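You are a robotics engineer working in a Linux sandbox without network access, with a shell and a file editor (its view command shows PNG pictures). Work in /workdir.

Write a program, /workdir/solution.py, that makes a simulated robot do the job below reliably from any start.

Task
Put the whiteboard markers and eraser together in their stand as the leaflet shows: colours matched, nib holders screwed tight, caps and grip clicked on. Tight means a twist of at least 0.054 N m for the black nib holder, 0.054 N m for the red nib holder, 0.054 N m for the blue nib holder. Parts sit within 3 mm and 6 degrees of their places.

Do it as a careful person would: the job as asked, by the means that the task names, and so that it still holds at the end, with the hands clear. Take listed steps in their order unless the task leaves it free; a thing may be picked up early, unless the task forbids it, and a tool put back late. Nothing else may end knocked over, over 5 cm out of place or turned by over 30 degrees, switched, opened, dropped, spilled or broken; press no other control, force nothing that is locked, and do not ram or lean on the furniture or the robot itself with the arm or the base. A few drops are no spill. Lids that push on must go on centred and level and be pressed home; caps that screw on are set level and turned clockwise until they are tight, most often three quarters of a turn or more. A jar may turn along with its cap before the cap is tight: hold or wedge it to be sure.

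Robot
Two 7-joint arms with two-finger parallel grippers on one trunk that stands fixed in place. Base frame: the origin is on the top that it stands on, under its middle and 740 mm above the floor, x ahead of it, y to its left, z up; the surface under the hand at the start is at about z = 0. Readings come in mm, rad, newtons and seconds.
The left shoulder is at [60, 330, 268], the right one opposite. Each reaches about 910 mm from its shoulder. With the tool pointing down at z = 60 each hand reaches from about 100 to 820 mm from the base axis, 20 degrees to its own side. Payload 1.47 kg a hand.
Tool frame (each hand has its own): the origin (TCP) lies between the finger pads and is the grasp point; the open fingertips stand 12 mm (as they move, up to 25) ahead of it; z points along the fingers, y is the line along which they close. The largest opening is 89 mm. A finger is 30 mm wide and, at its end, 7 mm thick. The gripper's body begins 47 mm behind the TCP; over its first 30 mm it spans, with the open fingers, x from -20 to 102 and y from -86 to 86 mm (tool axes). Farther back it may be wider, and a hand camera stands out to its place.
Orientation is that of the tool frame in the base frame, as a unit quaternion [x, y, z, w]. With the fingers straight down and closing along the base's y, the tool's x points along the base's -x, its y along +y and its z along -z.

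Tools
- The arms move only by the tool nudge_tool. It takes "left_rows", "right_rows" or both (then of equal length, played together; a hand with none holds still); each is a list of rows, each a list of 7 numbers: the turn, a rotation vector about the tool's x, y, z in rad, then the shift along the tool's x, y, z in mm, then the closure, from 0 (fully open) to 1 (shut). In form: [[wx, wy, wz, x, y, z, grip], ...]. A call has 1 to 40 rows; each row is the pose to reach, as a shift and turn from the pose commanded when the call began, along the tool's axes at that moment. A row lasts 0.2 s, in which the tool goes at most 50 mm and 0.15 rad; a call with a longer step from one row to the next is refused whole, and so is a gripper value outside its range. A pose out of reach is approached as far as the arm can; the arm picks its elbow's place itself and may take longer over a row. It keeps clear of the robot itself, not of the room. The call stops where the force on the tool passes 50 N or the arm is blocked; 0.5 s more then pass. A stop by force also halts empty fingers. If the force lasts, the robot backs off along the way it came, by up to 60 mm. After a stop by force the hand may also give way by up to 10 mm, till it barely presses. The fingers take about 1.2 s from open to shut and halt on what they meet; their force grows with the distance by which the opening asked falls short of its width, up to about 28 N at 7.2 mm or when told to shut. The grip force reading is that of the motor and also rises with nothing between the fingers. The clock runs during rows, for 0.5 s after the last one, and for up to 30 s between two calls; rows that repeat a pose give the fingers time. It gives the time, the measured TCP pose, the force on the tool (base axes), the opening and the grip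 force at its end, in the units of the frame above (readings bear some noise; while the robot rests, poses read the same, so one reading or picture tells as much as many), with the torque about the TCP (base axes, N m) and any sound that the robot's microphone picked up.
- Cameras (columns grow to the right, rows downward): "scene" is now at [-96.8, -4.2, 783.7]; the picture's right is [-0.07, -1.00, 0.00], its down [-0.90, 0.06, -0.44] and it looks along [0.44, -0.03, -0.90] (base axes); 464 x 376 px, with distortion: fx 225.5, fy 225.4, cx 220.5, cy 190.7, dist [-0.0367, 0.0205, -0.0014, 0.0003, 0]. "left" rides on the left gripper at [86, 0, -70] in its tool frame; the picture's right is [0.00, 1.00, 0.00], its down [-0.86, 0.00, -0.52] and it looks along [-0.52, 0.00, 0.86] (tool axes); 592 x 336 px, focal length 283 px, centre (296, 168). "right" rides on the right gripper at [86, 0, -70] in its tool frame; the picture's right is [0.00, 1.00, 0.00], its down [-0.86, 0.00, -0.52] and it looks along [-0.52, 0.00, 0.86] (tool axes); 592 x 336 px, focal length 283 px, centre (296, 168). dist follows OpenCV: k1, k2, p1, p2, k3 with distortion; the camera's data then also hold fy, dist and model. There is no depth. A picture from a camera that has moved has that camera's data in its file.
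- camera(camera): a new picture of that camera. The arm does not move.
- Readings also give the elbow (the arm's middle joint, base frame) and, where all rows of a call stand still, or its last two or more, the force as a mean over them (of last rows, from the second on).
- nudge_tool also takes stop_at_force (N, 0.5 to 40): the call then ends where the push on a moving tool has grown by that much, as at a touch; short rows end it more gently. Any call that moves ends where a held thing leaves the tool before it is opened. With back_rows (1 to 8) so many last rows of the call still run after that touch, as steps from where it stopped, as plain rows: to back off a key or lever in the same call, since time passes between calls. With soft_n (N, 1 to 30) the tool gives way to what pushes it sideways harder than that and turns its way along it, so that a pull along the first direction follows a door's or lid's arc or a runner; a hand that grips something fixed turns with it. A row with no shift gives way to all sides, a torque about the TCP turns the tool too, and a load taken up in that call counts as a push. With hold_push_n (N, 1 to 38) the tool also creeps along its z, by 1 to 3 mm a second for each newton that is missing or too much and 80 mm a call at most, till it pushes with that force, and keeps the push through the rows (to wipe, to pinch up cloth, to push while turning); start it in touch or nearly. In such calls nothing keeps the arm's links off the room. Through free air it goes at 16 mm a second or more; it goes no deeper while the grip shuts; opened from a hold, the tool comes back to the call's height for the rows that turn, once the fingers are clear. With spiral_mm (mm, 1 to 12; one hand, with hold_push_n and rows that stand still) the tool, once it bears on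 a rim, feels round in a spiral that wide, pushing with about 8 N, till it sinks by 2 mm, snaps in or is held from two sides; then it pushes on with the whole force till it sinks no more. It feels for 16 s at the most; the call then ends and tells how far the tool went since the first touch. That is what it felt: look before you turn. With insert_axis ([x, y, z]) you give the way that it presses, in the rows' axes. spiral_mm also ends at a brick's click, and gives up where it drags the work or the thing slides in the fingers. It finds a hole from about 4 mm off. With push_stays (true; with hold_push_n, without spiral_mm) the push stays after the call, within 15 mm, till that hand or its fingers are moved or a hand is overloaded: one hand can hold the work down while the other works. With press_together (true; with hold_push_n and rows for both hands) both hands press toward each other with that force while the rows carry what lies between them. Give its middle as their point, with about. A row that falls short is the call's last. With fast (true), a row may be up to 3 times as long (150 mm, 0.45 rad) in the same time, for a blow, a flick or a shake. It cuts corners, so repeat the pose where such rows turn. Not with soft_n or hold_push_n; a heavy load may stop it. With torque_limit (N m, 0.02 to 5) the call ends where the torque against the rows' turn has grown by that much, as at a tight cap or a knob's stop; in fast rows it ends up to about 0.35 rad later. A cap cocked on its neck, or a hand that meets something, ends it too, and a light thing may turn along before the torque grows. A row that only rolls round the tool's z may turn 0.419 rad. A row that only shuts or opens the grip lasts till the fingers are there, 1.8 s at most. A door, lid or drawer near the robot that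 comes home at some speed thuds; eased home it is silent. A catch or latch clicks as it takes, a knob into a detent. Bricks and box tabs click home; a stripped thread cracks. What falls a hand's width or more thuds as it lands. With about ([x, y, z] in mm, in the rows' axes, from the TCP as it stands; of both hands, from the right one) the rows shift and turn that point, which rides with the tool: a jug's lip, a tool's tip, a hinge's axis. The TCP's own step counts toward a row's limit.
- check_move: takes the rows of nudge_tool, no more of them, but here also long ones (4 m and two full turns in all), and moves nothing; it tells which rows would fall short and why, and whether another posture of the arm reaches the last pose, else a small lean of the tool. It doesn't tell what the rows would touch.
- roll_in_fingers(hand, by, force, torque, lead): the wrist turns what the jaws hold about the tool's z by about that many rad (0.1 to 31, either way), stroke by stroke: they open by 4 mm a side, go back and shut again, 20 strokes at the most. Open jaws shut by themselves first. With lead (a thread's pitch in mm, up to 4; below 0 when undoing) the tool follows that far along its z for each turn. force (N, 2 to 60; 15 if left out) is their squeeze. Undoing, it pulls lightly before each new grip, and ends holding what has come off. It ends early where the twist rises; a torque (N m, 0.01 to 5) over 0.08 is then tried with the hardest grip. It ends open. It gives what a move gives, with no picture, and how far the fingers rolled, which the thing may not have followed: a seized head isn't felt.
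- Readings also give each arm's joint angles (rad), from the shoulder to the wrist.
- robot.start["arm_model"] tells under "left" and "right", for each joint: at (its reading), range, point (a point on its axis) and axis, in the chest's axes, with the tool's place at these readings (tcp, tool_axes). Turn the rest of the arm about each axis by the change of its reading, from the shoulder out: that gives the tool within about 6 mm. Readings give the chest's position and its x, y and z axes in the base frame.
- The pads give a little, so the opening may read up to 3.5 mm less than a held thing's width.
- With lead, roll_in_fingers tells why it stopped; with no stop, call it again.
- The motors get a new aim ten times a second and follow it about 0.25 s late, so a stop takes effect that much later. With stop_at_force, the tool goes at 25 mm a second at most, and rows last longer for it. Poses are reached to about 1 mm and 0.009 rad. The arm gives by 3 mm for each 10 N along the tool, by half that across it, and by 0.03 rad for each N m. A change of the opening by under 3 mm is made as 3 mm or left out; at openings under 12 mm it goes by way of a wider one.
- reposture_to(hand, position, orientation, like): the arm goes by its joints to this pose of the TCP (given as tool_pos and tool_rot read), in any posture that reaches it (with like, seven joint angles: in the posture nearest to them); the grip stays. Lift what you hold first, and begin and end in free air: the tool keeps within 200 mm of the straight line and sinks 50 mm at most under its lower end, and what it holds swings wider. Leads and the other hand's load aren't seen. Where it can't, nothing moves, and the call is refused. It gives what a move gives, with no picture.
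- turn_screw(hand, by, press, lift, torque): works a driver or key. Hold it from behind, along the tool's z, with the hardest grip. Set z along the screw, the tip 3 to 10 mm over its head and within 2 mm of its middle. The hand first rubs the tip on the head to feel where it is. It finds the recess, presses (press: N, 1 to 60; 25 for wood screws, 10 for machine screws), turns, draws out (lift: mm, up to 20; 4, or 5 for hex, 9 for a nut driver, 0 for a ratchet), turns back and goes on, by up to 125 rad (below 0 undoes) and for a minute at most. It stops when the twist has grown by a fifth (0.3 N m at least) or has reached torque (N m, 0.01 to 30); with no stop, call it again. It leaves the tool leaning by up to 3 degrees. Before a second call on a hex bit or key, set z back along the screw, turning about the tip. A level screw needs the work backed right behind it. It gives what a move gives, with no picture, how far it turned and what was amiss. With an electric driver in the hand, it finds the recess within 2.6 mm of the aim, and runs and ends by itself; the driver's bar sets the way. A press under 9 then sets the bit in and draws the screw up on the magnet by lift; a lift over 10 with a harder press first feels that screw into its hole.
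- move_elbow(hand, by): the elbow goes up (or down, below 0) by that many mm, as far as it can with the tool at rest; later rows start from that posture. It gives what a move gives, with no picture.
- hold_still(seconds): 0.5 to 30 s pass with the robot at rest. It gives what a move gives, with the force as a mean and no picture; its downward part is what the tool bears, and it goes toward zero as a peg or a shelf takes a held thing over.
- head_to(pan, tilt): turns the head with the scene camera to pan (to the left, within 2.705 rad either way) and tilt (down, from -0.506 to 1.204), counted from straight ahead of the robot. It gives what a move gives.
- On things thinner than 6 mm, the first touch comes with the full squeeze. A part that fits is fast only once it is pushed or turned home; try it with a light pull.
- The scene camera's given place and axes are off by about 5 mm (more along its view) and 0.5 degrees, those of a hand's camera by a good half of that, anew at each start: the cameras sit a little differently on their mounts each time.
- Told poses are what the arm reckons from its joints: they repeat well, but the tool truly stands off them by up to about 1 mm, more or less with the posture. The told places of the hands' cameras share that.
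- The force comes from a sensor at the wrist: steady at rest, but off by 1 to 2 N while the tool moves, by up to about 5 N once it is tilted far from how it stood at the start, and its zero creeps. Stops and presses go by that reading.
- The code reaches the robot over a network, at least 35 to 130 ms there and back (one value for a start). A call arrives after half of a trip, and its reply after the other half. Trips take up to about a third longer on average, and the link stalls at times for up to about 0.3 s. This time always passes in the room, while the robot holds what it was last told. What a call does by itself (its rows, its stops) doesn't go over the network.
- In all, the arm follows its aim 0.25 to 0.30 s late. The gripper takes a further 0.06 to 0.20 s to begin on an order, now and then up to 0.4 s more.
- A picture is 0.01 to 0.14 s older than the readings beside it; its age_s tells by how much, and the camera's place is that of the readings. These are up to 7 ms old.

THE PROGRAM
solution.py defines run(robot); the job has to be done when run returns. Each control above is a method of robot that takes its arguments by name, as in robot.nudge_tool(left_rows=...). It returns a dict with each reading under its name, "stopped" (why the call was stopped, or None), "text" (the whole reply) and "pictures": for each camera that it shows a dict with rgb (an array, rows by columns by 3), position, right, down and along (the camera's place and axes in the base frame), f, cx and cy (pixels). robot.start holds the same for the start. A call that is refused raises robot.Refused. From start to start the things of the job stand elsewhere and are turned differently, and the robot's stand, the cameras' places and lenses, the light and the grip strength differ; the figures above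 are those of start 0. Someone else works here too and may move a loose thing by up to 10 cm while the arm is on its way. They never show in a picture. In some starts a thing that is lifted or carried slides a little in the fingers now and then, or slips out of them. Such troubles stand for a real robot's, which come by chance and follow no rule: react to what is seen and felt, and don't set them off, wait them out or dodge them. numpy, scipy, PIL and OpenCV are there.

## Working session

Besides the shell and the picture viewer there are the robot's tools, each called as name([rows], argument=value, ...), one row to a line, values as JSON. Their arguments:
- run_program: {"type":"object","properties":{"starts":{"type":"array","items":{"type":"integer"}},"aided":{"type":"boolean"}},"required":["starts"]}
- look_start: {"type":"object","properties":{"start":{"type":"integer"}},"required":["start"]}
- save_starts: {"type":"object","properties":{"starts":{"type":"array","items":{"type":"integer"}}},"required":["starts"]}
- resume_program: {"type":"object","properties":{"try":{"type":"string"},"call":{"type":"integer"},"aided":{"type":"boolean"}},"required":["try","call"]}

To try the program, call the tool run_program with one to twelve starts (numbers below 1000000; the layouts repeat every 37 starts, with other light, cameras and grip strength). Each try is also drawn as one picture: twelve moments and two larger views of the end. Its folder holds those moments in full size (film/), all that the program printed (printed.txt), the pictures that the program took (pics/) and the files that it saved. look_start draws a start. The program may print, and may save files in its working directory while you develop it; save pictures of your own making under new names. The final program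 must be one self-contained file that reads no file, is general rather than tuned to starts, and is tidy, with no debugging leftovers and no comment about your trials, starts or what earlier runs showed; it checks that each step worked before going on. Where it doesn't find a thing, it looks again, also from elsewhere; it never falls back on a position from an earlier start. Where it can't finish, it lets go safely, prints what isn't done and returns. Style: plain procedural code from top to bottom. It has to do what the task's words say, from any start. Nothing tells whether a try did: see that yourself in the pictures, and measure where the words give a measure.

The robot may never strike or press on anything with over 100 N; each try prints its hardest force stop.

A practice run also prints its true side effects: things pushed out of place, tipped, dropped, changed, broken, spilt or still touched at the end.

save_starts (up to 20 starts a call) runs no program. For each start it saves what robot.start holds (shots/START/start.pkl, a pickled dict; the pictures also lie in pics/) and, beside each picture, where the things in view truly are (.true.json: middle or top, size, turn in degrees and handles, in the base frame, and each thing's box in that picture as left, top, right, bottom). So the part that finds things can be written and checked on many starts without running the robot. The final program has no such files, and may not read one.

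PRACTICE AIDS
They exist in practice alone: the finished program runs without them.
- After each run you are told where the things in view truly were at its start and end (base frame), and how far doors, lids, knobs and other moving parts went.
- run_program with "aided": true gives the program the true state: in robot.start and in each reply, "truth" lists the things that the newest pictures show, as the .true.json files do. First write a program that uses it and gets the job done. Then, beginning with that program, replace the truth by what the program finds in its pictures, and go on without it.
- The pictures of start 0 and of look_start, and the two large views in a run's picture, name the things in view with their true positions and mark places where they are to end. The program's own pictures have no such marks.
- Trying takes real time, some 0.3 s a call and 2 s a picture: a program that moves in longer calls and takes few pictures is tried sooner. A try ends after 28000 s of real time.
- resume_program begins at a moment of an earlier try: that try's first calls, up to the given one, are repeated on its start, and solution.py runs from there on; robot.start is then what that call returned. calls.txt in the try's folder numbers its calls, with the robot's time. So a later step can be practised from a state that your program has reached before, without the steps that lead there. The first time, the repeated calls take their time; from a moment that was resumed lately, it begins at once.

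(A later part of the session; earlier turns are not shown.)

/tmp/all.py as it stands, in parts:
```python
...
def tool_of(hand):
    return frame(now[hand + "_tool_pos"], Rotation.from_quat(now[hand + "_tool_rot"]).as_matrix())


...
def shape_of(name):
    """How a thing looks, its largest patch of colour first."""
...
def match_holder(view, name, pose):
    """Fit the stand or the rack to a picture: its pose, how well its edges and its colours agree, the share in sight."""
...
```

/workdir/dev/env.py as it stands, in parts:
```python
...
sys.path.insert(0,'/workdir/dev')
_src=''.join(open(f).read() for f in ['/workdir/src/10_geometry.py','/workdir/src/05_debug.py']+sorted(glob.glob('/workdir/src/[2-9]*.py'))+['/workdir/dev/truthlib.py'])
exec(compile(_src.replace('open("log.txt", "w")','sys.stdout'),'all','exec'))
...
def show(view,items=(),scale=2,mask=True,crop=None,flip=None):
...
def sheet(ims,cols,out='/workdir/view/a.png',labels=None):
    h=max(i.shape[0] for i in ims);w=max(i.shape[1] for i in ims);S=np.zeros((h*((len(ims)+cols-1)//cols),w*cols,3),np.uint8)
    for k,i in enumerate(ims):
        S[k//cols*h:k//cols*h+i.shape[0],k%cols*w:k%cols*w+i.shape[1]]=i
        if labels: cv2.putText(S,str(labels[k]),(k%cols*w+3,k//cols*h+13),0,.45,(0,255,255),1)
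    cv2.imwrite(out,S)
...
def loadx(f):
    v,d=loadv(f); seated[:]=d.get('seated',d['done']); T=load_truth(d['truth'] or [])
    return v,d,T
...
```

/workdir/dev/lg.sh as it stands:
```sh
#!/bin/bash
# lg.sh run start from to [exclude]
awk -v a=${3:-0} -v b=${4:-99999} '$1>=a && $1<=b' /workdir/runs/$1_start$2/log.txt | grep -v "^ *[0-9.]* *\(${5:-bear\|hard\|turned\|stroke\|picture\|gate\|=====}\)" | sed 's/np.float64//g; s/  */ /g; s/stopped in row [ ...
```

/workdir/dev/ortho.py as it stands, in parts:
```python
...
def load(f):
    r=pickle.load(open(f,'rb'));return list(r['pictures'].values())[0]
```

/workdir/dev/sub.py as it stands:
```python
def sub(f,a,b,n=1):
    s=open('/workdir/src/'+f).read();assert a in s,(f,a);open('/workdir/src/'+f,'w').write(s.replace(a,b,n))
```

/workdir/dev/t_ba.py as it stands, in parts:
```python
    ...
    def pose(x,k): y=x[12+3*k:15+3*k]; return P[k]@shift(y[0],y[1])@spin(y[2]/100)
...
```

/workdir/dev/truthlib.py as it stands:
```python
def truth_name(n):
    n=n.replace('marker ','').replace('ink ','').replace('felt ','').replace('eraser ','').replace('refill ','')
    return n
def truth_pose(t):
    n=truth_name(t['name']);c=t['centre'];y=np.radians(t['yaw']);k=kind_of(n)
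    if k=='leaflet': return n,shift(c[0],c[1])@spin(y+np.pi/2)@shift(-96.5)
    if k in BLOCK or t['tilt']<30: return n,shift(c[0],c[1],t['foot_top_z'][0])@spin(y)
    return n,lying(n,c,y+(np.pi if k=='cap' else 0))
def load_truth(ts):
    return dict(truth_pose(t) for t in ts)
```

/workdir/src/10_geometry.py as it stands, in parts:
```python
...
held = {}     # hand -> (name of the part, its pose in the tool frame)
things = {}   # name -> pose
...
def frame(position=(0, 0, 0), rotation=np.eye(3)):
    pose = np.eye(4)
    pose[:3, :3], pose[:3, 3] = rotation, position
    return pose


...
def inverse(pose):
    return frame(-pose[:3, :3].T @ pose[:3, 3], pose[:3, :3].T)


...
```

```bash
cd /workdir && ls runs/025_start0 | head -20 && wc -l runs/025_start*/log.txt && W=150 dev/lg.sh 025 0 0 260 'bear\|hard\|turned\|stroke\|picture\|gate\|follow'
```

```text
calls.txt
film
film.png
log.txt
pics
printed.txt
solution.py
v001.pkl
v002.pkl
v003.pkl
v004.pkl
v005.pkl
v006.pkl
v007.pkl
v008.pkl
v009.pkl
v010.pkl
v011.pkl
v012.pkl
v013.pkl
  562 runs/025_start0/log.txt
  516 runs/025_start2/log.txt
 1078 total
 0.0 calibrate left 0.90 [ 1.6 2.31 -0.7 ]
 0.0 calibrate right 0.96 [ 2.72 1.48 -2.63]
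 0.0 leaflet 0.81
 0.0 find 2 stand spot [325. 0. 10.] doubt 1796
 9.7 search stand 0.96 [264. 108.] [array([0.99, 1. , 0.92])]
 9.7 search rack 0.86 [408. 288.] [array([0.79, 0.99, 0.78])]
 9.7 noted pad ['[-0.6 1. -2. ]'] r 446 
 9.7 noted grip ['[ 0.3 -0.1 0. ]'] r 431 
 9.7 noted blue nib holder ['[-0.4 0.6 0.1]'] r 395 
 9.7 noted blue cap ['[ 0.3 0.3 -0.5]'] r 452 
 9.7 noted red nib holder ['[-0.9 -0.2 0.1]'] r 456 
 9.7 noted red cap ['[ 0.8 0.4 -0.5]'] r 519 
 9.7 noted black nib holder ['[1.1 2.4 0.1]'] r 513 
 9.7 find 1 black cap spot [375. -25. 10.] doubt 1697
   (+1)
 18.7 noted black cap ['[ 1.2 1.8 -0.5]'] r 420 
 18.7 ===== black barrel
 18.7 plan black barrel left (0.0, (0.28), (0.7))
 42.6 gripped black barrel left 20.4 [ 0.19 -0.18 -0.5 ] [ 0.2 -0.3 0.3]
 53.7 down barrel True [ 0.11 -0.03 -0.4 ] [ 0. -0.1 0.4] 20.4
 56.8 shown black barrel 0.99
 56.8 ===== red barrel
 56.8 plan red barrel left (0.0, (0.13), (0.36))
 67.1 gripped red barrel left 20.4 [ 0.18 -0.26 -0.1 ] [ 0.3 -0.4 0.3]
 78.2 down barrel True [ 0.91 -1. -0.1 ] [-0.2 -0.2 0.9] 20.4
 81.3 shown red barrel 0.99
 81.3 ===== blue barrel
 81.3 plan blue barrel left (0.0, (0.22), (0.21))
 91.0 gripped blue barrel left 21.2 [ 0.26 0.78 -0. ] [ 0.1 -0.1 0.2]
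 96.8 noted blue nib holder ['[-1.2 1.7 0.1]'] r 222 
 102.5 down barrel True [ 0.57 -0.16 -0.1 ] [-0.2 0. 0.4] 20.8
 105.7 noted blue nib holder ['[-1.2 2. 0.1]'] r 255 
 105.7 shown blue barrel 1.00
 105.7 ===== black cartridge
 105.7 plan black cartridge left (0.0, (0.07), (0.64))
 112.8 noted blue nib holder ['[-0.1 1.3 0.1]'] r 283 
 121.0 gripped black cartridge left 12.0 [0.4 0.7 0.36] [ 0. -0.2 0.1]
 136.7 down cartridge False [ 0.48 -0.21 0.06] [ 0. -0.2 -0.3] 12.0
 140.6 shown black cartridge 1.00
 140.6 ===== red cartridge
 140.6 plan red cartridge left (0.0, (0.11), (0.47))
 151.2 gripped red cartridge left 12.0 [-0.28 0.61 0.46] [ 0. -0.1 0.2]
 160.8 down cartridge True [ 0.63 -0.46 70.16] [-0.1 0. 1. ] 12.0
 161.8 tap -0.2 [270.3 174.4] [ 0.4 -1. 3.4]
 163.4 tap -0.0 [270.2 174.6] [-0.3 -0.1 5.9]
 165.0 tap -0.0 [270.2 173.4] [-0.7 -0.2 5.8]
 166.6 tap -3.4 [270.1 175.9] [ 0.2 -0.5 0. ]
 172.6 down cartridge False [ 0.73 1.04 -0.14] [0.1 0. 0. ] 12.0
 176.5 shown red cartridge 1.00
 176.5 ===== blue cartridge
 176.5 plan blue cartridge left (0.0, (0.09), (0.35))
 180.4 noted blue nib holder ['[0.4 1.7 0.1]'] r 305 
 187.0 gripped blue cartridge left 12.0 [-0.56 -0.19 0.36] [ 0. -0.4 0.3]
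 195.2 noted blue nib holder ['[-1.4 2. 0.1]'] r 283 
 204.8 down cartridge False [-0.43 0.91 -0.54] [-0.1 -0.4 0.3] 12.0
 208.6 noted blue nib holder ['[-1.3 2.1 0.1]'] r 318 
 208.6 shown blue cartridge 1.00
 208.6 ===== black nib holder
 208.6 plan black nib holder left (0.0, (0.57), (0.8))
 215.5 noted black nib holder ['[0.5 2. 0.1]'] r 150 
 222.9 gripped black nib holder left 20.4 [-0.42 -0.28 0.69] [ 0.2 -0.3 0.2]
 224.7 hold black nib holder [-1.02 0.38 2.81] -0 w 20.4 
 233.1 noted blue nib holder ['[-1.1 4.1 0.1]'] r 287 
 237.3 down nib holder True [0.38 0.1 2.68] [0.1 0.1 1.5] 20.4
 238.4 tap -1.1 [280.5 255. ] [ 0.7 -0.5 10.5]
 240.0 tap -0.8 [281.5 255.7] [-0.7 0.2 10.6]
 241.6 tap -0.8 [280.8 257.3] [ 0.2 -0.2 10.7]
 243.2 tap -0.9 [279.6 256.7] [ 0.9 0.1 10.7]
 244.8 tap -2.0 [279.5 254.4] [0.7 0.2 7.6]
 246.8 hold black nib holder [-0.03 -0.53 3.21] 1 w 20.4 
 246.8 down nib holder True [-0.32 -0.9 1.18] [0.1 0. 1.4] 20.4
 247.7 hold black nib holder [-0.85 -0.09 2.97] 1 w 20.4 
 247.7 tap -0.5 [279.7 254.6] [ 0.5 -0.5 10.8]
 249.3 tap -0.7 [281.3 254.4] [-0.9 0.6 11.4]
 250.9 tap -0.8 [280. 256.1] [ 0.9 -1.1 11. ]
 252.5 tap -0.7 [278.7 255.2] [ 3. -0.8 11.4]
 254.0 tap -0.7 [278.6 253.7] [ 1.6 0.2 11.2]
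 255.6 hold black nib holder [-0.6 0.1 2.97] 1 w 20.4 
 255.6 tap -0.7 [279.9 252.6] [-0.2 0.9 11.4]
```

View /workdir/runs/025_start0/film.png

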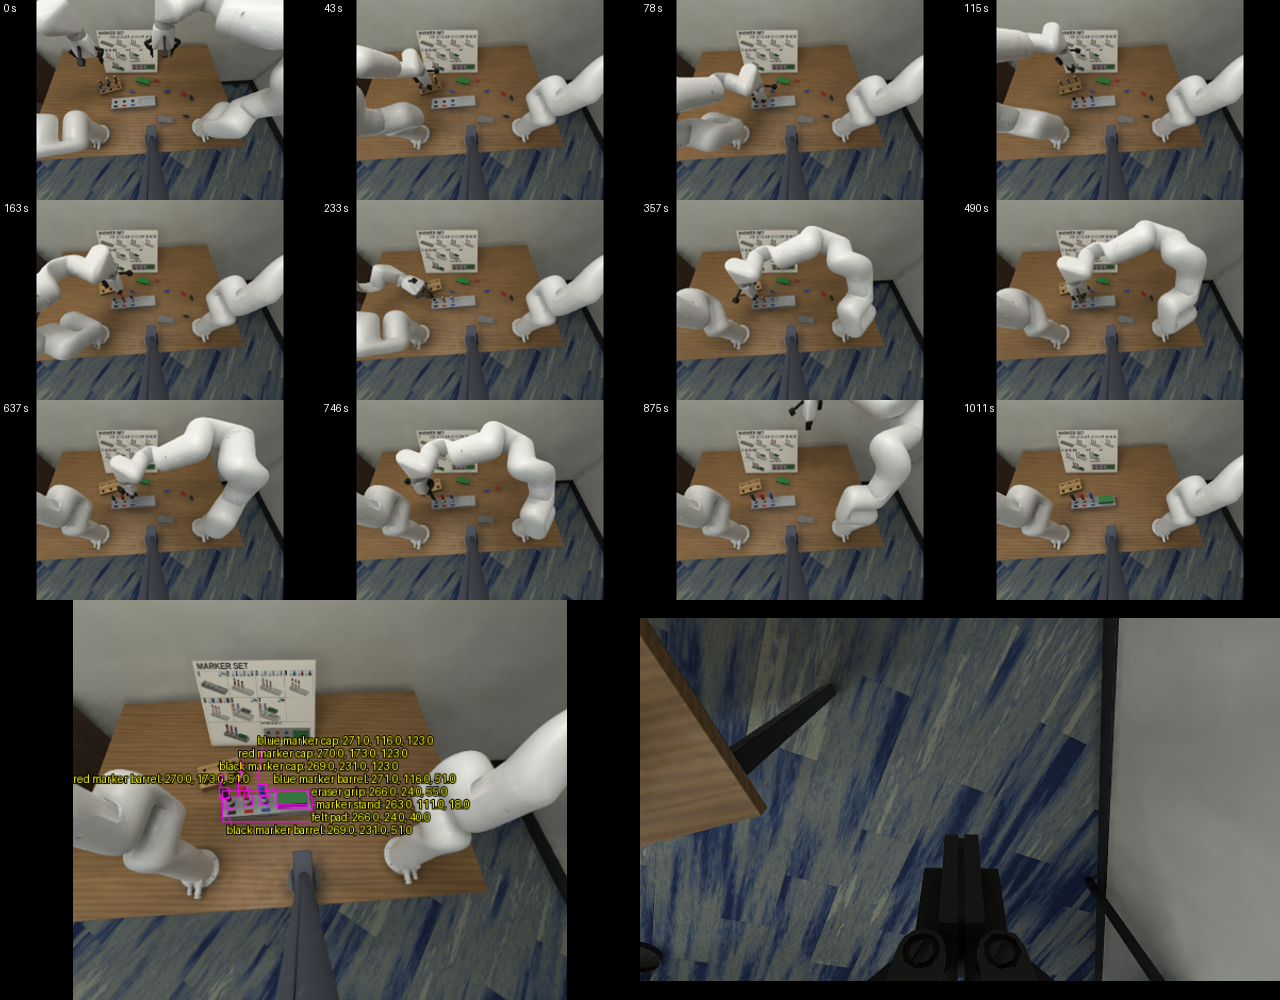

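```bash
cd /workdir && W=150 dev/lg.sh 025 0 255 1100 'bear\|hard\|turned\|stroke\|picture\|gate\|follow\|noted\|hold\|tap'; echo; grep -h hard runs/025_start0/log.txt | sed 's/np.float64//g; s/  */ /g' | cut -c1-200
```

```text
 260.7 shown black nib holder 0.92
 365.9 screwed black nib holder True [('barrel', 127.0, [8.0, 94.0], 0), ('holder', -97.0, [88.0, 132.0], 0)]
 368.3 ===== red nib holder
 368.3 plan red nib holder right (0.0, (0.81), (0.66))
 385.4 gripped red nib holder right 20.4 [-0.23 -0.04 -0.51] [-0.3 0.1 0.8]
 399.1 down nib holder True [-0.14 0.41 1.48] [-0.2 -0.3 1. ] 20.4
 409.8 down nib holder True [ 0.16 -1.79 0.18] [-0.1 -0.3 1.3] 20.4
 424.0 shown red nib holder 0.96
 517.5 screwed red nib holder True [('barrel', 130.0, [8.0, 94.0], 0), ('holder', 172.0, [88.0, 132.0], 0)]
 519.1 ===== blue nib holder
 519.1 plan blue nib holder left (0.2, (0.5), (0.87))
 542.0 gripped blue nib holder left 20.4 [-0.26 0.46 0.49] [ 0.2 -0.3 -0.4]
 554.4 down nib holder True [ 0.09 -0.61 -0.37] [-0.1 0.1 1.9] 20.4
 568.6 shown blue nib holder 0.90
 667.4 screwed blue nib holder True [('barrel', 110.0, [8.0, 94.0], 0), ('holder', -118.0, [88.0, 132.0], 0)]
 669.0 ===== black cap
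 673.7 gone red cap [ 300.57 -259.88 10.5 ]
 673.7 shade black cap 0.05 -0.81
 673.7 plan black cap left (0.6, (0.95), (0.75))
 694.6 shade black cap 0.92 -0.61
 701.5 gripped black cap left 20.8 [-0.53 -0.19 0.68] [ 0. -0.4 -0.2]
 717.2 down cap True [ 0.41 -1.02 -0.09] [ 0.2 -0.2 2.3] 20.8
 721.1 shown black cap 0.98
 748.5 press black cap [-0.16 0.42 1.11] [-0.6 -0.3 0.7]
 752.4 *  None ['heard: snap']
 759.1 ===== red cap
 762.9 shade red cap 0.89 -0.81
 762.9 plan red cap right (0.0, (0.29), (0.56))
 767.3 shade red cap 0.96 -0.77
 775.1 gripped red cap right 20.8 [ 0.3 -0.68 -0.41] [ 0.6 0.4 -0.9]
 788.1 down cap True [ 0.1 0.89 -1.49] [-0.2 -0.2 1.8] 20.8
 791.2 shown red cap 1.00
 802.9 press red cap [0.59 0.37 0.98] [ 0.2 -0.3 2.6]
 807.5 *  None ['heard: snap']
 815.1 ===== blue cap
 818.7 shade blue cap 0.93 -0.82
 818.7 plan blue cap right (0.2, (0.4), (0.58))
 825.0 shade blue cap 0.94 -0.71
 830.1 gripped blue cap right 20.8 [-0.37 -0.36 0.59] [ 0.8 0.2 -0.1]
 843.8 down cap True [-0.49 0.41 -1.99] [ 0.1 -0.3 1.3] 20.8
 847.0 shown blue cap 0.96
 860.0 press blue cap [-0.05 0.52 2.54] [ 0.2 -0.4 0.8]
 863.9 *  None ['heard: snap']
 869.9 ===== pad
 869.9 plan pad left (0.0, (0.38), (0.26))
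 892.4 gripped pad left 44.0 [-0.23 -0.53 0.03] [ 0.1 -0.3 0.1]
 905.7 down pad True [-0.01 0.26 6.94] [-0.2 0.1 0.4] 44.0
 941.5 down pad True [3.49 0.36 5.84] [0. 0. 0.1] 44.0
 960.2 down pad True [ 5.79 -1.54 0.54] [-0.1 -0.1 0.6] 44.0
 963.0 lost stand
 963.0 search stand 0.72 [264. 108.] [array([1. , 0.99, 0.84])]
 963.0 shown pad 1.00
 963.0 ===== grip
 963.0 plan grip left (0.0, (0.25), (0.17))
 972.9 gripped grip left 44.0 [-0.35 -0.45 0.53] [ 0. -0.3 0.2]
 981.2 down grip True [0.45 0.11 0.53] [ 0. -0.4 0.7] 44.0
 983.9 shown grip 1.00
 995.0 press grip [0.23 0.53 0.7 ] [ 0.2 -0.1 0.8]
 998.1 *  None ['heard: snap']

 352.2 hard [-0.28 -3.81 -3.48] [ 0. 3.1 32.5] [0.18, 0.07, 0.04] -0.01 [('barrel', 162.0, [7.0, 94.0], 2), ('holder', -61.0, [87.0, 132.0], 2)]
 354.6 hard [-0.08 -5.01 -3.58] [ 0.1 6. 30.5] [0.43, 0.06, 0.11] -0.01 [('barrel', 146.0, [7.0, 94.0], 2), ('holder', -79.0, [87.0, 132.0], 2)]
 355.3 hard [-0.18 -4.91 -3.58] [-0.2 5.1 30.3] [0.37, 0.14, 0.11] -0.01 [('barrel', 128.0, [7.0, 94.0], 2), ('holder', -97.0, [87.0, 132.0], 2)]
 501.4 hard [ 0.79 -3.91 -3.48] [-0.8 2.9 31.4] [0.13, 0.19, 0.04] -0.02 [('barrel', 165.0, [7.0, 94.0], 2), ('holder', -154.0, [87.0, 132.0], 1)]
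 504.9 hard [ 0.69 -5.41 -3.88] [-0.3 5.5 31.5] [0.38, 0.14, 0.07] -0.02 [('barrel', 147.0, [7.0, 94.0], 2), ('holder', -172.0, [87.0, 132.0], 2)]
 505.7 hard [ 0.29 -5.41 -3.98] [-0.5 4.6 31.3] [0.29, 0.15, 0.07] -0.02 [('barrel', 129.0, [7.0, 94.0], 2), ('holder', 171.0, [87.0, 132.0], 2)]
 651.6 hard [ 0.63 -4.66 -4.08] [ 0.1 4.2 31.1] [0.24, 0.09, 0.02] 0.0 [('barrel', 141.0, [7.0, 94.0], 2), ('holder', -82.0, [87.0, 132.0], 2)]
 653.9 hard [ 0.23 -5.16 -4.08] [ 0. 5.4 29.8] [0.38, 0.15, 0.08] 0.0 [('barrel', 128.0, [7.0, 94.0], 2), ('holder', -100.0, [87.0, 132.0], 2)]
 656.2 hard [ 0.63 -5.96 -3.88] [-0.2 4.9 31.1] [0.34, 0.1, 0.08] 0.0 [('barrel', 110.0, [7.0, 94.0], 3), ('holder', -118.0, [87.0, 132.0], 2)]
```

```bash
cd /workdir && W=130 dev/lg.sh 025 2 0 1100 'bear\|hard\|turned\|stroke\|picture\|gate\|follow\|noted\|tap\|=====\|shown\|plan'; cat runs/025_start0/printed.txt; tail -3 runs/025_start0/calls.txt | cut -c1-200
```

```text
 0.0 calibrate left 0.94 [-0.9 0.35 2.77]
 0.0 calibrate right 0.78 [ 2.94 -1.72 5.67]
 0.0 leaflet 0.76
 0.0 find 2 stand spot [325. 0. 10.] doubt 1713
 10.2 search stand 0.99 [264. 76.] [array([0.99, 1. , 1. ])]
 10.2 search rack 0.41 [412. 36.] []
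 10.2 find 1 rack spot [250. 0. 10.] doubt 1451
   (+2)
 13.8 search rack 0.37 [412. 40.] []
 13.8 find 1 rack spot [225. 225. 10.] doubt 1324
   (+1)
 18.5 search rack 0.50 [256. 388.] []
 18.5 find 1 rack spot [175. 200. 10.] doubt 1263
 22.4 search rack 0.92 [268. 356.] [array([0.76, 0.96, 0.94])]
 22.4 find 5 black nib holder spot [350. -50. 10.] doubt 1630
 28.0 find 2 red nib holder spot [150. 75. 10.] doubt 1404
 51.6 gripped black barrel right 20.3 [-0.21 -0.42 -0.04] [ 0.2 -0.4 -0.3]
 60.9 hold black barrel [ 3.32 -0.28 0.54] 1 w 20.3 
 64.7 down barrel True [-0.02 0.1 -0.04] [-0.2 -0.3 0.7] 20.3
 79.1 gripped red barrel right 20.3 [ 0.26 -0.71 -0.5 ] [ 0.3 0.3 -0.1]
 93.3 down barrel True [-0.23 -0.02 -0.4 ] [ 0.4 -0.4 0.8] 20.3
 125.0 gripped blue barrel left 20.9 [ 0.29 -0.05 0.2 ] [ 0.2 -0.1 0.1]
 141.3 down barrel True [0.3 0.06 0.2 ] [ 0.2 -0.6 0.3] 20.9
 172.4 gripped black cartridge right 12.1 [ 0.28 0.37 -0.74] [ 0.1 0.5 -0.1]
 186.7 down cartridge False [-0.39 0.08 -0.64] [ 0.2 -0.2 0. ] 12.1
 214.8 gripped red cartridge left 12.1 [-0.17 0.43 0.46] [ 0.2 -0.1 -0.2]
 224.9 down cartridge True [-0.18 -0.48 70.46] [0.2 0. 1. ] 12.1
 233.5 down cartridge False [-0.88 0.82 0.36] [0.3 0.3 0. ] 12.1
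 248.1 gripped blue cartridge left 12.1 [-0.85 -0.14 0.16] [ 0.1 -0.3 -0.1]
 257.9 down cartridge True [ 0.06 -0.59 69.86] [0. 0. 0.9] 12.1
 274.4 down cartridge False [-0.24 1.61 -0.34] [ 0.1 0. -0.3] 12.1
 304.9 gripped black nib holder right 20.9 [ 0.31 -0.46 -0.68] [ 0.5 -0.6 -0.4]
 309.2 hold black nib holder [ 2.05 -0.31 2.88] -0 w 20.9 reposture_to
 311.1 hold black nib holder [2.29 0.16 2.45] -0 w 20.9 reposture_to
 313.2 hold black nib holder [ 1.68 -0.2 2.61] -0 w 20.9 
 316.6 down nib holder True [-0.19 -0.1 2.68] [ 0.5 -0.7 1.1] 20.9
 317.6 hold black nib holder [2.11 0.39 3.06] -0 w 20.9 
 320.8 hold black nib holder [1.31 0.26 2.7 ] 0 w 20.9 
 325.6 hold black nib holder [1.94 0.39 3.31] 1 w 20.9 
 327.2 hold black nib holder [ 2.51 -0.05 2.59] 1 w 20.9 
 428.6 screwed black nib holder True [('barrel', 46.0, [8.0, 94.0], 0), ('holder', -8.0, [88.0, 132.0], 0)]
 435.9 shade black cap 0.89 -0.74
 443.2 gripped red nib holder right 21.2 [ 0.1 -0.28 -0.11] [-0.2 0.5 0.2]
 454.9 down nib holder True [-0.56 -0.01 -2.17] [ 0.3 -0.3 0.5] 20.9
 560.0 screwed red nib holder True [('barrel', 104.0, [8.0, 94.0], 0), ('holder', 165.0, [88.0, 132.0], 0)]
 573.1 gripped blue nib holder right 20.9 [0.34 0.26 0.09] [-0.2 -0.6 -0.2]
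 582.6 shade blue cap 0.26 -0.69
 586.5 down nib holder True [-0.23 0.7 1.68] [ 0. -0.5 1. ] 20.9
 592.6 hold blue nib holder [0.82 0.63 2.93] 2 w 20.9 
 592.6 down nib holder True [0.57 1.2 0.08] [ 0. -0.2 1.4] 20.9
 596.8 hold blue nib holder [0.84 0.39 3.02] 2 w 20.9 
 598.4 hold blue nib holder [0.75 0.81 2.81] 2 w 20.9 
 600.0 hold blue nib holder [0.15 0.12 3.14] 0 w 20.3 
 603.2 hold blue nib holder [-0.11 0.45 3.07] 0 w 20.3 
 604.0 hold blue nib holder [0.24 0.47 3. ] 1 w 20.3 
 697.9 screwed blue nib holder True [('barrel', 50.0, [8.0, 94.0], 0), ('holder', 166.0, [88.0, 132.0], 0)]
 703.0 shade black cap 0.94 -0.77
 709.5 gripped black cap right 20.9 [-0.14 0.38 -0.51] [0. 0.8 0.3]
 718.0 hold black cap [ 2.53 0.34 -2.04] -0 w 20.9 
 719.4 hold black cap [ 2.23 -0.66 -2.19] 1 w 20.9 
 723.3 down cap True [ 1.01 0.66 -2.61] [0.6 0.4 0.8] 20.9
 737.6 press black cap [0.24 0.46 1.1 ] [0. 0.1 0. ]
 740.7 *  None ['heard: snap']
 753.5 shade red cap 0.26 0.80
 778.0 shade red cap 0.93 -0.63
 784.8 gripped red cap left 20.9 [-0.14 -0.26 -0.12] [0.4 0. 0.2]
 800.4 down cap True [-0.06 -0.01 17.21] [ 0.1 -0.1 0.2] 20.9
 803.6 down cap True [-0.06 0.19 0.21] [-0.1 -0.3 2.7] 20.9
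 832.6 press red cap [ 0.47 -0.32 1. ] [-0.5 -0.4 1.1]
 835.8 *  None ['heard: snap']
 858.8 gripped blue cap right 21.2 [ 0.3 -0.55 -0.25] [0.3 0.3 0.7]
 876.8 laid blue cap [ 387.86 -206.19 10.5 ]
 884.2 shade blue cap 0.95 -0.69
 890.8 gripped blue cap right 20.9 [0.11 0.74 0.59] [-0.2 -0.3 0.3]
 905.0 down cap True [-0.25 0.85 -1.21] [0.6 0.4 1.4] 20.9
 920.7 press blue cap [0.29 0.64 1.01] [-0.5 0.4 0.2]
 924.0 *  None ['heard: snap']
 951.7 gripped pad left 43.9 [-0.44 -0.02 0.13] [ 0.9 -0.1 0.7]
 961.3 down pad True [ 0.09 -0.13 0.24] [-0.3 0. 0.6] 43.9
 974.6 gripped grip left 43.9 [ 0.43 0.14 -0.37] [ 0.7 -0.3 0.2]
 984.7 down grip True [0.01 0.06 1.69] [0. 0.2 1. ] 43.9
 997.3 press grip [ 0.39 -0.45 2.27] [-0.1 0.2 1.2]
1002.8 *  None ['heard: snap']
The markers and the eraser are together in their stand.
698 1007.3 s reposture_to
699 1008.8 s reposture_to
700 1010.6 s reposture_to
```

```bash
cd /workdir && W=150 dev/lg.sh 025 0 869 990 'bear\|xx' | grep -v ' tap '; ls -la --time-style=full-iso runs/025_start0/v001.pkl runs/025_start0/log.txt runs/025_start2/v001.pkl runs/025_start2/log.txt runs/025_start0/solution.py
```

```text
 869.9 ===== pad
 869.9 plan pad left (0.0, (0.38), (0.26))
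 885.1 picture 49 left
 885.1 follow stand [-4.31 7.25] 0.1 sup 1.00 agr 1.00 sight 0.14 r 357 steep 0.37
 885.1 noted pad ['[-0.8 1.6 -2. ]'] r 183 
 892.4 gripped pad left 44.0 [-0.23 -0.53 0.03] [ 0.1 -0.3 0.1]
 900.6 picture 50 left
 900.6 follow stand [-3.97 -3.82] 0.4 sup 0.70 agr 0.91 sight 0.29 r 208 steep 0.56
 902.5 picture 51 left
 902.5 follow stand [2.78 1.28] -4.6 sup 0.14 agr 0.42 sight 0.22 r 210 steep 0.55
 904.6 gate pad [ 0.19 -0.24 -0.26]
 905.7 down pad True [-0.01 0.26 6.94] [-0.2 0.1 0.4] 44.0
 935.0 hold pad [ 0.43 -0.53 -3.07] -0 w 44.0 
 936.5 hold pad [ 1.07 -0.05 -3.07] -0 w 44.0 
 939.7 hold pad [ 0.54 -0.31 -3.27] -0 w 44.0 
 941.5 down pad True [3.49 0.36 5.84] [0. 0. 0.1] 44.0
 942.5 hold pad [ 0.69 0.26 -2.97] -0 w 44.0 
 944.1 hold pad [ 0.68 -0.21 -2.97] -0 w 44.0 
 945.7 hold pad [ 0.39 -0.73 -3.07] -0 w 44.0 
 947.3 hold pad [ 1.21 0.04 -3.58] 1 w 44.0 
 952.0 hold pad [ 0.88 -0.2 -3.17] -0 w 44.0 
 953.6 hold pad [ 0.42 -0.33 -3.17] -0 w 44.0 
 956.8 hold pad [ 0.68 -0.41 -2.97] -0 w 44.0 
 958.3 hold pad [ 0.68 -0.41 -2.97] -0 w 44.0 
 959.1 hold pad [ 0.71 -0.24 -3.07] -0 w 44.0 
 960.2 hold pad [ 0.68 -0.26 -2.97] -0 w 44.0 
 960.2 down pad True [ 5.79 -1.54 0.54] [-0.1 -0.1 0.6] 44.0
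 963.0 picture 52 left
 963.0 follow stand [ 1.53 -0.81] 0.6 sup 0.16 agr 0.83 sight 0.66 r 232 steep 0.66
 963.0 lost stand
 963.0 search stand 0.72 [264. 108.] [array([1. , 0.99, 0.84])]
 963.0 shown pad 1.00
 963.0 ===== grip
 963.0 plan grip left (0.0, (0.25), (0.17))
 967.1 picture 53 left
 967.1 follow stand [0.66 0.36] 0.2 sup 1.00 agr 0.95 sight 0.07 r 255 steep 0.51
 967.1 noted grip ['[0. 0.4 0. ]'] r 179 
 972.9 gripped grip left 44.0 [-0.35 -0.45 0.53] [ 0. -0.3 0.2]
 978.3 picture 54 left
 978.3 follow stand [-0.01 -0.02] -0.0 sup 0.81 agr 0.92 sight 0.25 r 215 steep 0.60
 979.6 gate grip [0.25 0.11 0.03]
 981.2 down grip True [0.45 0.11 0.53] [ 0. -0.4 0.7] 44.0
 983.9 picture 55 left
 983.9 follow stand [-0.12 0.04] 0.1 sup 0.94 agr 0.97 sight 0.88 r 239 steep 0.69
 983.9 shown grip 1.00
 987.0 picture 56 left
 987.0 follow stand [-0.07 -0.29] -0.0 sup 0.94 agr 0.96 sight 0.77 r 240 steep 0.70
-rw-r--r-- 1 agent agent  36646 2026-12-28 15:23:19.278339684 +0000 runs/025_start0/log.txt
-rw-r--r-- 1 agent agent  93408 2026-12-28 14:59:27.524817986 +0000 runs/025_start0/solution.py
-rw-r--r-- 1 agent agent 289865 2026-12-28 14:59:38.862654090 +0000 runs/025_start0/v001.pkl
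-rw-r--r-- 1 agent agent  34225 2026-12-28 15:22:17.990339684 +0000 runs/025_start2/log.txt
-rw-r--r-- 1 agent agent 298819 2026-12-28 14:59:38.823426505 +0000 runs/025_start2/v001.pkl
```

```bash
cd /workdir && cat > dev/t_v.py <<'EOF'
# t_v.py run ids [scale] [cols] : picture with believed (yellow), truth (green) and refit (magenta) stand, plus believed parts
import sys
exec(open('/workdir/dev/env.py').read())
run=sys.argv[1]; ids=eval(sys.argv[2]); sc=float(sys.argv[3]) if len(sys.argv)>3 else 1; cols=int(sys.argv[4]) if len(sys.argv)>4 else 2
ims=[]
for i in ids:
    v,d,T=loadx(f'/workdir/runs/{run}/v{i:03d}.pkl')
    items=[]
    for n in things:
        if n not in('leaflet',) and not (n=='rack' and not racked): items.append((shape_of(n),things[n],(0,255,255)))
    for h,(n,g) in held.items(): items.append((shape_of(n),tool_of(h)@g,(255,255,0)))
    if 'stand' in things:
        p,s,a,si=match_holder(v,'stand',things['stand']); items.append((shape_of('stand'),p,(255,0,255)))
        if 'stand' in T: print(i,'believed-true',(inverse(T['stand'])@things['stand'])[:2,3],'fit-true',(inverse(T['stand'])@p)[:2,3],'%.2f %.2f %.2f'%(s,a,si))
    ims.append(show(v,items,sc))
sheet(ims,cols,labels=ids)
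EOF
python3 dev/t_v.py 025_start0 "[49,50,51,52]" 1.3 2
```

```text
49 believed-true [-1.49 -2.08] fit-true [-5.81  5.57] 1.00 1.00 0.14
50 believed-true [-1.49 -2.08] fit-true [-5.41 -6.16] 0.70 0.91 0.29
51 believed-true [-5.41 -6.16] fit-true [-2.71 -4.59] 0.14 0.42 0.22
52 believed-true [-5.41 -6.16] fit-true [-3.91 -7.1 ] 0.16 0.83 0.66
```

View /workdir/view/a.png

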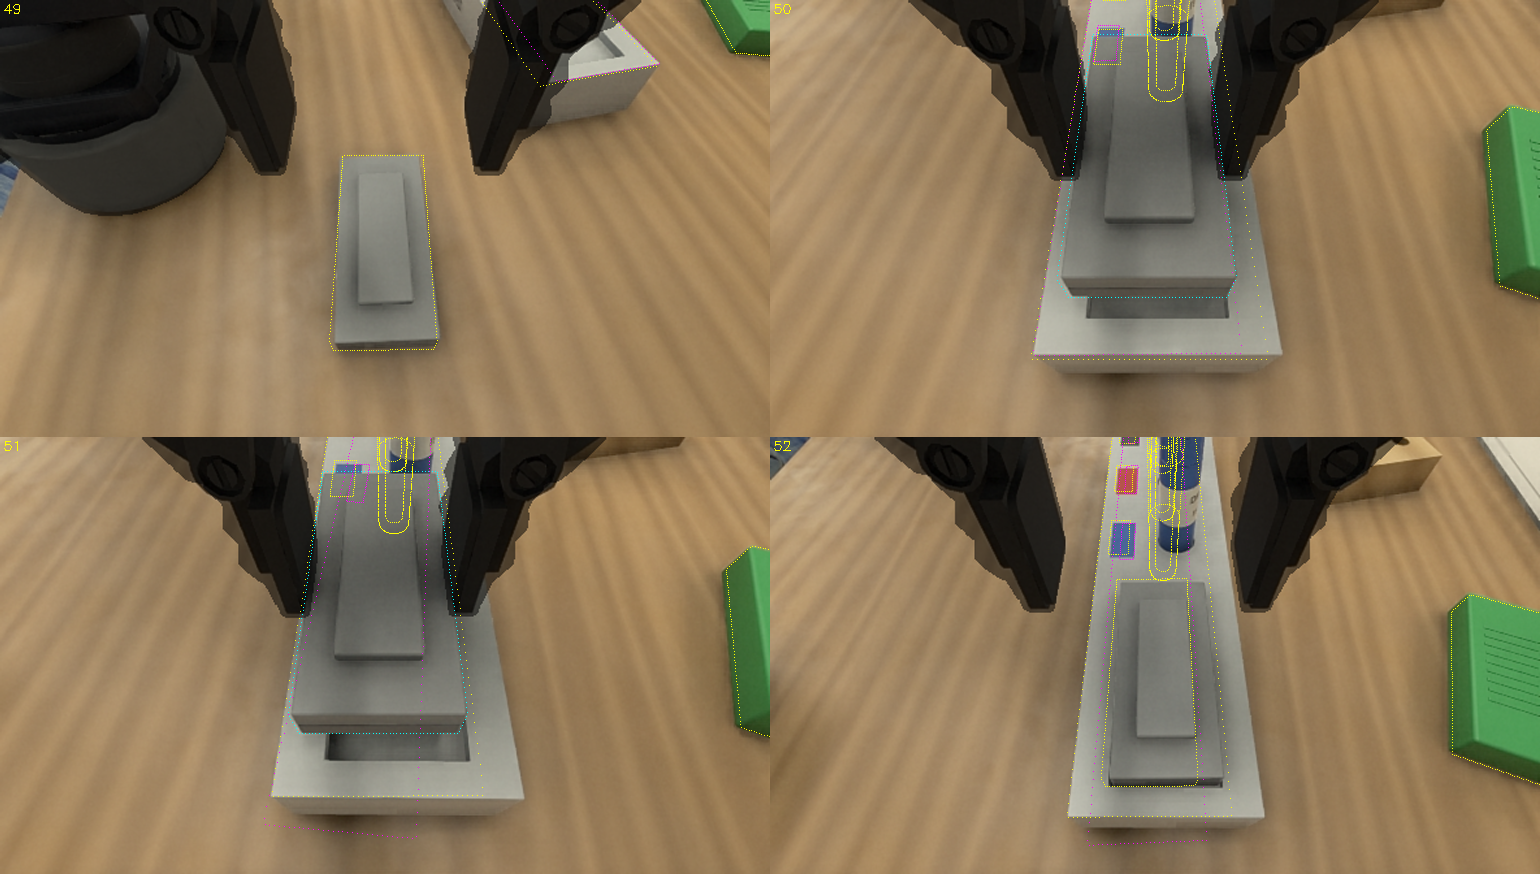

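```bash
cd /workdir && python3 dev/t_v.py 025_start0 "[50,52]" 2.6 1 && python3 -c "
import cv2
a=cv2.imread('view/a.png');h=a.shape[0]//2
cv2.imwrite('view/a.png',cv2.hconcat([a[:h,400:1150],a[h:,400:1150]]))"; grep "follow stand" runs/025_start0/log.txt | sed 's/  */ /g' | awk '$1>660' | cut -c1-110
```

```text
50 believed-true [-1.49 -2.08] fit-true [-5.41 -6.16] 0.70 0.91 0.29
52 believed-true [-5.41 -6.16] fit-true [-3.91 -7.1 ] 0.16 0.83 0.66
 712.3 follow stand [-2.93 1.48] -0.2 sup 0.96 agr 1.00 sight 0.37 r 288 steep 0.82
 721.1 follow stand [ 3.28 -0.12] -0.1 sup 0.92 agr 1.00 sight 0.50 r 319 steep 0.86
 741.1 follow stand [-1.11 -2. ] 0.3 sup 0.94 agr 0.94 sight 0.77 r 315 steep 0.77
 783.0 follow stand [3.56 0.55] -0.2 sup 0.93 agr 1.00 sight 0.35 r 256 steep 0.98
 791.2 follow stand [-0.48 -0.39] -0.0 sup 0.96 agr 0.99 sight 0.46 r 293 steep 0.98
 796.3 follow stand [-2.46 0.5 ] 0.1 sup 0.99 agr 1.00 sight 0.89 r 271 steep 0.89
 837.8 follow stand [ 5.07 -1.01] -0.0 sup 0.86 agr 1.00 sight 0.19 r 250 steep 0.98
 847.0 follow stand [ 4.42 -1.32] -0.2 sup 0.94 agr 1.00 sight 0.45 r 286 steep 0.99
 853.2 follow stand [-4.03 -0.29] 0.1 sup 0.72 agr 1.00 sight 0.71 r 254 steep 0.95
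 885.1 follow stand [-4.31 7.25] 0.1 sup 1.00 agr 1.00 sight 0.14 r 357 steep 0.37
 900.6 follow stand [-3.97 -3.82] 0.4 sup 0.70 agr 0.91 sight 0.29 r 208 steep 0.56
 902.5 follow stand [2.78 1.28] -4.6 sup 0.14 agr 0.42 sight 0.22 r 210 steep 0.55
 963.0 follow stand [ 1.53 -0.81] 0.6 sup 0.16 agr 0.83 sight 0.66 r 232 steep 0.66
 967.1 follow stand [0.66 0.36] 0.2 sup 1.00 agr 0.95 sight 0.07 r 255 steep 0.51
 978.3 follow stand [-0.01 -0.02] -0.0 sup 0.81 agr 0.92 sight 0.25 r 215 steep 0.60
 983.9 follow stand [-0.12 0.04] 0.1 sup 0.94 agr 0.97 sight 0.88 r 239 steep 0.69
 987.0 follow stand [-0.07 -0.29] -0.0 sup 0.94 agr 0.96 sight 0.77 r 240 steep 0.70
```

View /workdir/view/a.png

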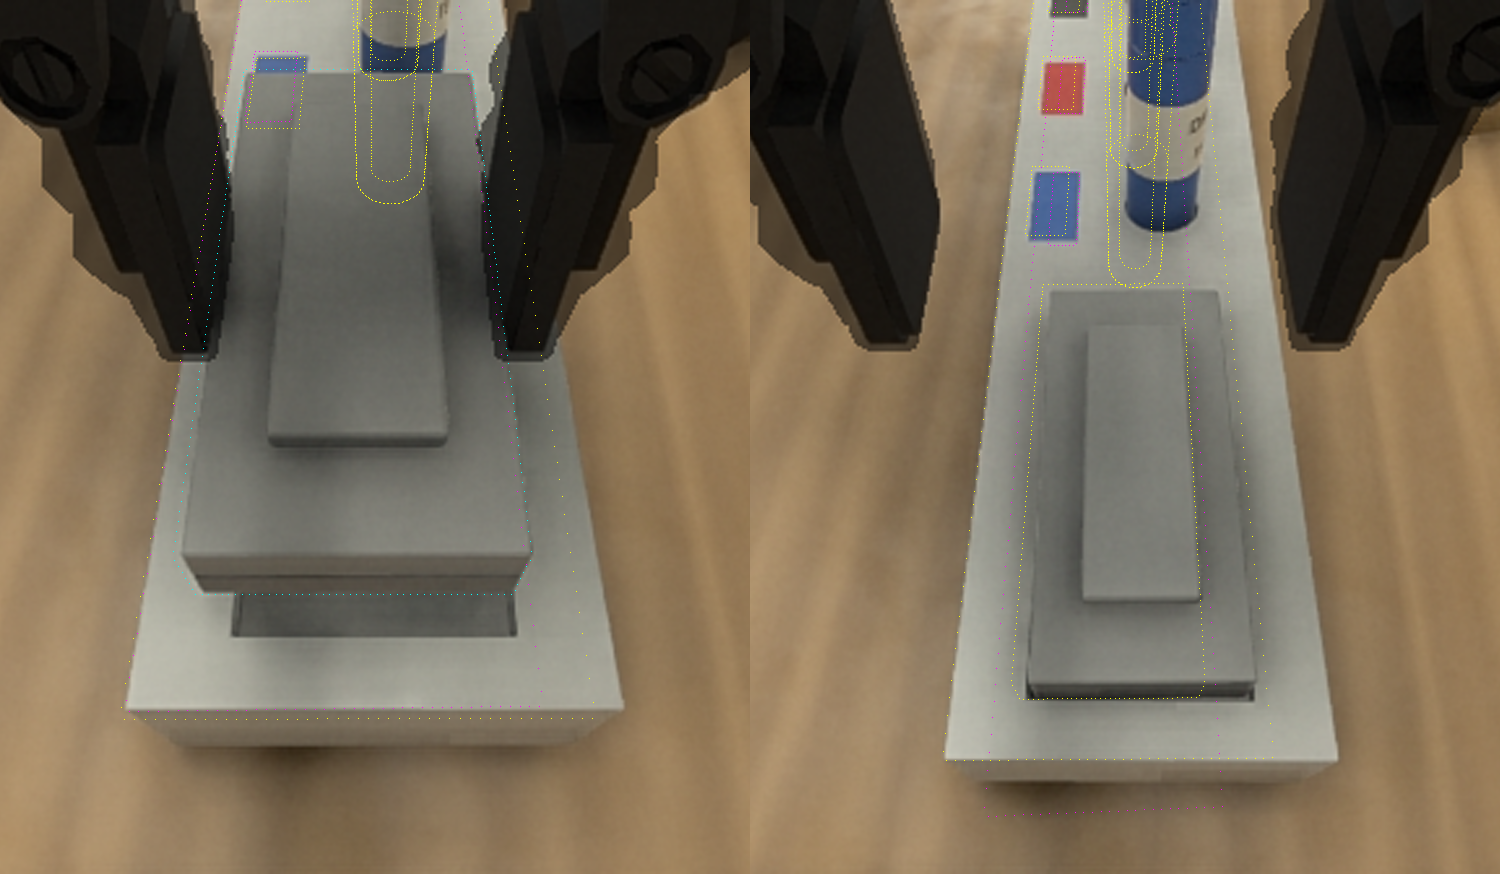

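```bash
cd /workdir && python3 - <<'EOF'
import pickle,numpy as np
for i in (30,40,45,48,49,50,51,52):
    d=pickle.load(open(f'runs/025_start0/v{i:03d}.pkl','rb'));R=d['things']['stand'][:3,:3];print(i,np.linalg.norm(R,axis=0)-1)
exec(open('/workdir/dev/sub.py').read())
sub('10_geometry.py','    return frame(-pose[:3, :3].T @ pose[:3, 3], pose[:3, :3].T)','    return np.linalg.inv(pose)')
EOF
grep -h "follow stand" runs/025_start*/log.txt | sed 's/  */ /g' | awk '$1<660' | cut -c1-110 | awk '{ if ($(NF-4)>=0.2 && $(NF-2)<330) print }' | head -70
```

```text
30 [ 4.41628261e-08 -3.28753540e-07 -4.69268558e-08]
40 [ 3.22103993e-05 -2.39647725e-04 -3.42090936e-05]
45 [ 0.00087023 -0.00645049 -0.00092323]
48 [ 0.00261416 -0.01922767 -0.00276715]
49 [ 0.00786281 -0.05657702 -0.00827849]
50 [ 0.00786281 -0.05657702 -0.00827849]
51 [ 0.02376902 -0.16026711 -0.02463045]
52 [ 0.02376902 -0.16026711 -0.02463045]
 34.8 follow stand [-0.74 0.14] 0.2 sup 0.99 agr 1.00 sight 0.47 r 266 steep 0.71
 48.4 follow stand [-0.55 -0.49] 0.1 sup 1.00 agr 1.00 sight 0.45 r 176 steep 0.96
 56.8 follow stand [-0.19 0.14] 0.0 sup 1.00 agr 1.00 sight 0.45 r 212 steep 0.97
 60.8 follow stand [0.66 0.84] -0.1 sup 0.99 agr 1.00 sight 0.60 r 260 steep 0.73
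 72.9 follow stand [-0.71 -0.8 ] 0.1 sup 1.00 agr 1.00 sight 0.55 r 173 steep 0.98
 81.3 follow stand [ 0.1 -0.09] -0.0 sup 1.00 agr 1.00 sight 0.69 r 209 steep 0.99
 84.9 follow stand [0.35 0.71] -0.0 sup 0.99 agr 1.00 sight 0.22 r 299 steep 0.63
 96.8 follow stand [-0.38 -0.72] 0.1 sup 1.00 agr 0.97 sight 0.39 r 188 steep 0.90
 105.7 follow stand [-0.13 0.06] -0.1 sup 1.00 agr 0.99 sight 0.69 r 222 steep 0.93
 112.8 follow stand [1.01 0.4 ] 0.0 sup 0.99 agr 1.00 sight 0.30 r 328 steep 0.63
 128.0 follow stand [-0.88 0.06] -0.0 sup 1.00 agr 1.00 sight 0.50 r 252 steep 0.96
 140.6 follow stand [ 0.02 -0.36] 0.0 sup 0.99 agr 1.00 sight 0.51 r 288 steep 0.97
 157.2 follow stand [ 0.05 -0.15] 0.0 sup 1.00 agr 1.00 sight 0.52 r 248 steep 0.98
 176.5 follow stand [-0.23 -0.09] -0.0 sup 1.00 agr 1.00 sight 0.66 r 284 steep 0.98
 195.2 follow stand [ 0.1 -0.33] -0.0 sup 0.99 agr 1.00 sight 0.49 r 257 steep 0.94
 208.6 follow stand [ 0.03 -0.04] -0.0 sup 1.00 agr 1.00 sight 0.75 r 292 steep 0.96
 233.1 follow stand [-2.65 1.47] -0.2 sup 0.93 agr 1.00 sight 0.44 r 268 steep 0.76
 260.7 follow stand [ 1.75 -0.11] -0.1 sup 0.91 agr 1.00 sight 0.76 r 296 steep 0.81
 283.6 follow stand [ 0.8 -1.33] 0.2 sup 0.99 agr 1.00 sight 0.74 r 246 steep 0.86
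 424.0 follow stand [ 3.85 -1.65] -0.5 sup 0.99 agr 1.00 sight 0.24 r 245 steep 0.98
 432.7 follow stand [-3.69 2.86] 0.8 sup 0.99 agr 1.00 sight 0.87 r 229 steep 0.93
 550.8 follow stand [1.13 0.22] -0.6 sup 0.84 agr 0.90 sight 0.36 r 210 steep 0.92
 568.6 follow stand [-2.28 0.16] -0.0 sup 0.86 agr 1.00 sight 0.21 r 244 steep 0.94
 583.5 follow stand [ 1.26 -1.89] 0.3 sup 0.98 agr 1.00 sight 0.91 r 225 steep 0.94
 59.2 follow stand [ 0.2 -1.52] 0.0 sup 0.94 agr 1.00 sight 0.40 r 251 steep 0.78
 67.9 follow stand [-0.47 0.12] -0.0 sup 0.92 agr 0.97 sight 0.62 r 281 steep 0.83
 86.6 follow stand [0.36 0.13] -0.0 sup 1.00 agr 0.97 sight 0.54 r 223 steep 0.79
 96.5 follow stand [-0.1 0.03] 0.0 sup 0.99 agr 1.00 sight 0.81 r 253 steep 0.84
 135.9 follow stand [-2.81 0.82] -0.0 sup 0.99 agr 1.00 sight 0.57 r 190 steep 0.90
 144.5 follow stand [-0.13 0.16] 0.0 sup 1.00 agr 1.00 sight 0.63 r 225 steep 0.93
 178.1 follow stand [ 2.74 -1.32] 0.0 sup 1.00 agr 1.00 sight 0.82 r 313 steep 0.79
 221.3 follow stand [-2.74 0.94] -0.0 sup 1.00 agr 1.00 sight 0.69 r 247 steep 0.99
 237.4 follow stand [-0.2 0.03] -0.0 sup 1.00 agr 0.99 sight 0.68 r 284 steep 1.00
 254.3 follow stand [-0.14 -0.24] 0.0 sup 0.99 agr 1.00 sight 0.59 r 260 steep 0.95
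 278.4 follow stand [0.01 0.3 ] -0.0 sup 1.00 agr 1.00 sight 0.73 r 295 steep 0.96
 339.0 follow stand [1.37 1.22] 0.0 sup 1.00 agr 0.99 sight 0.76 r 254 steep 0.86
 477.7 follow stand [-0.04 -0.08] -0.0 sup 0.99 agr 0.98 sight 0.88 r 237 steep 0.93
 607.0 follow stand [ 1.24 -0.19] 0.1 sup 0.99 agr 1.00 sight 0.43 r 252 steep 0.96
 614.9 follow stand [-0.62 0.25] -0.1 sup 1.00 agr 0.99 sight 0.91 r 233 steep 0.94
```

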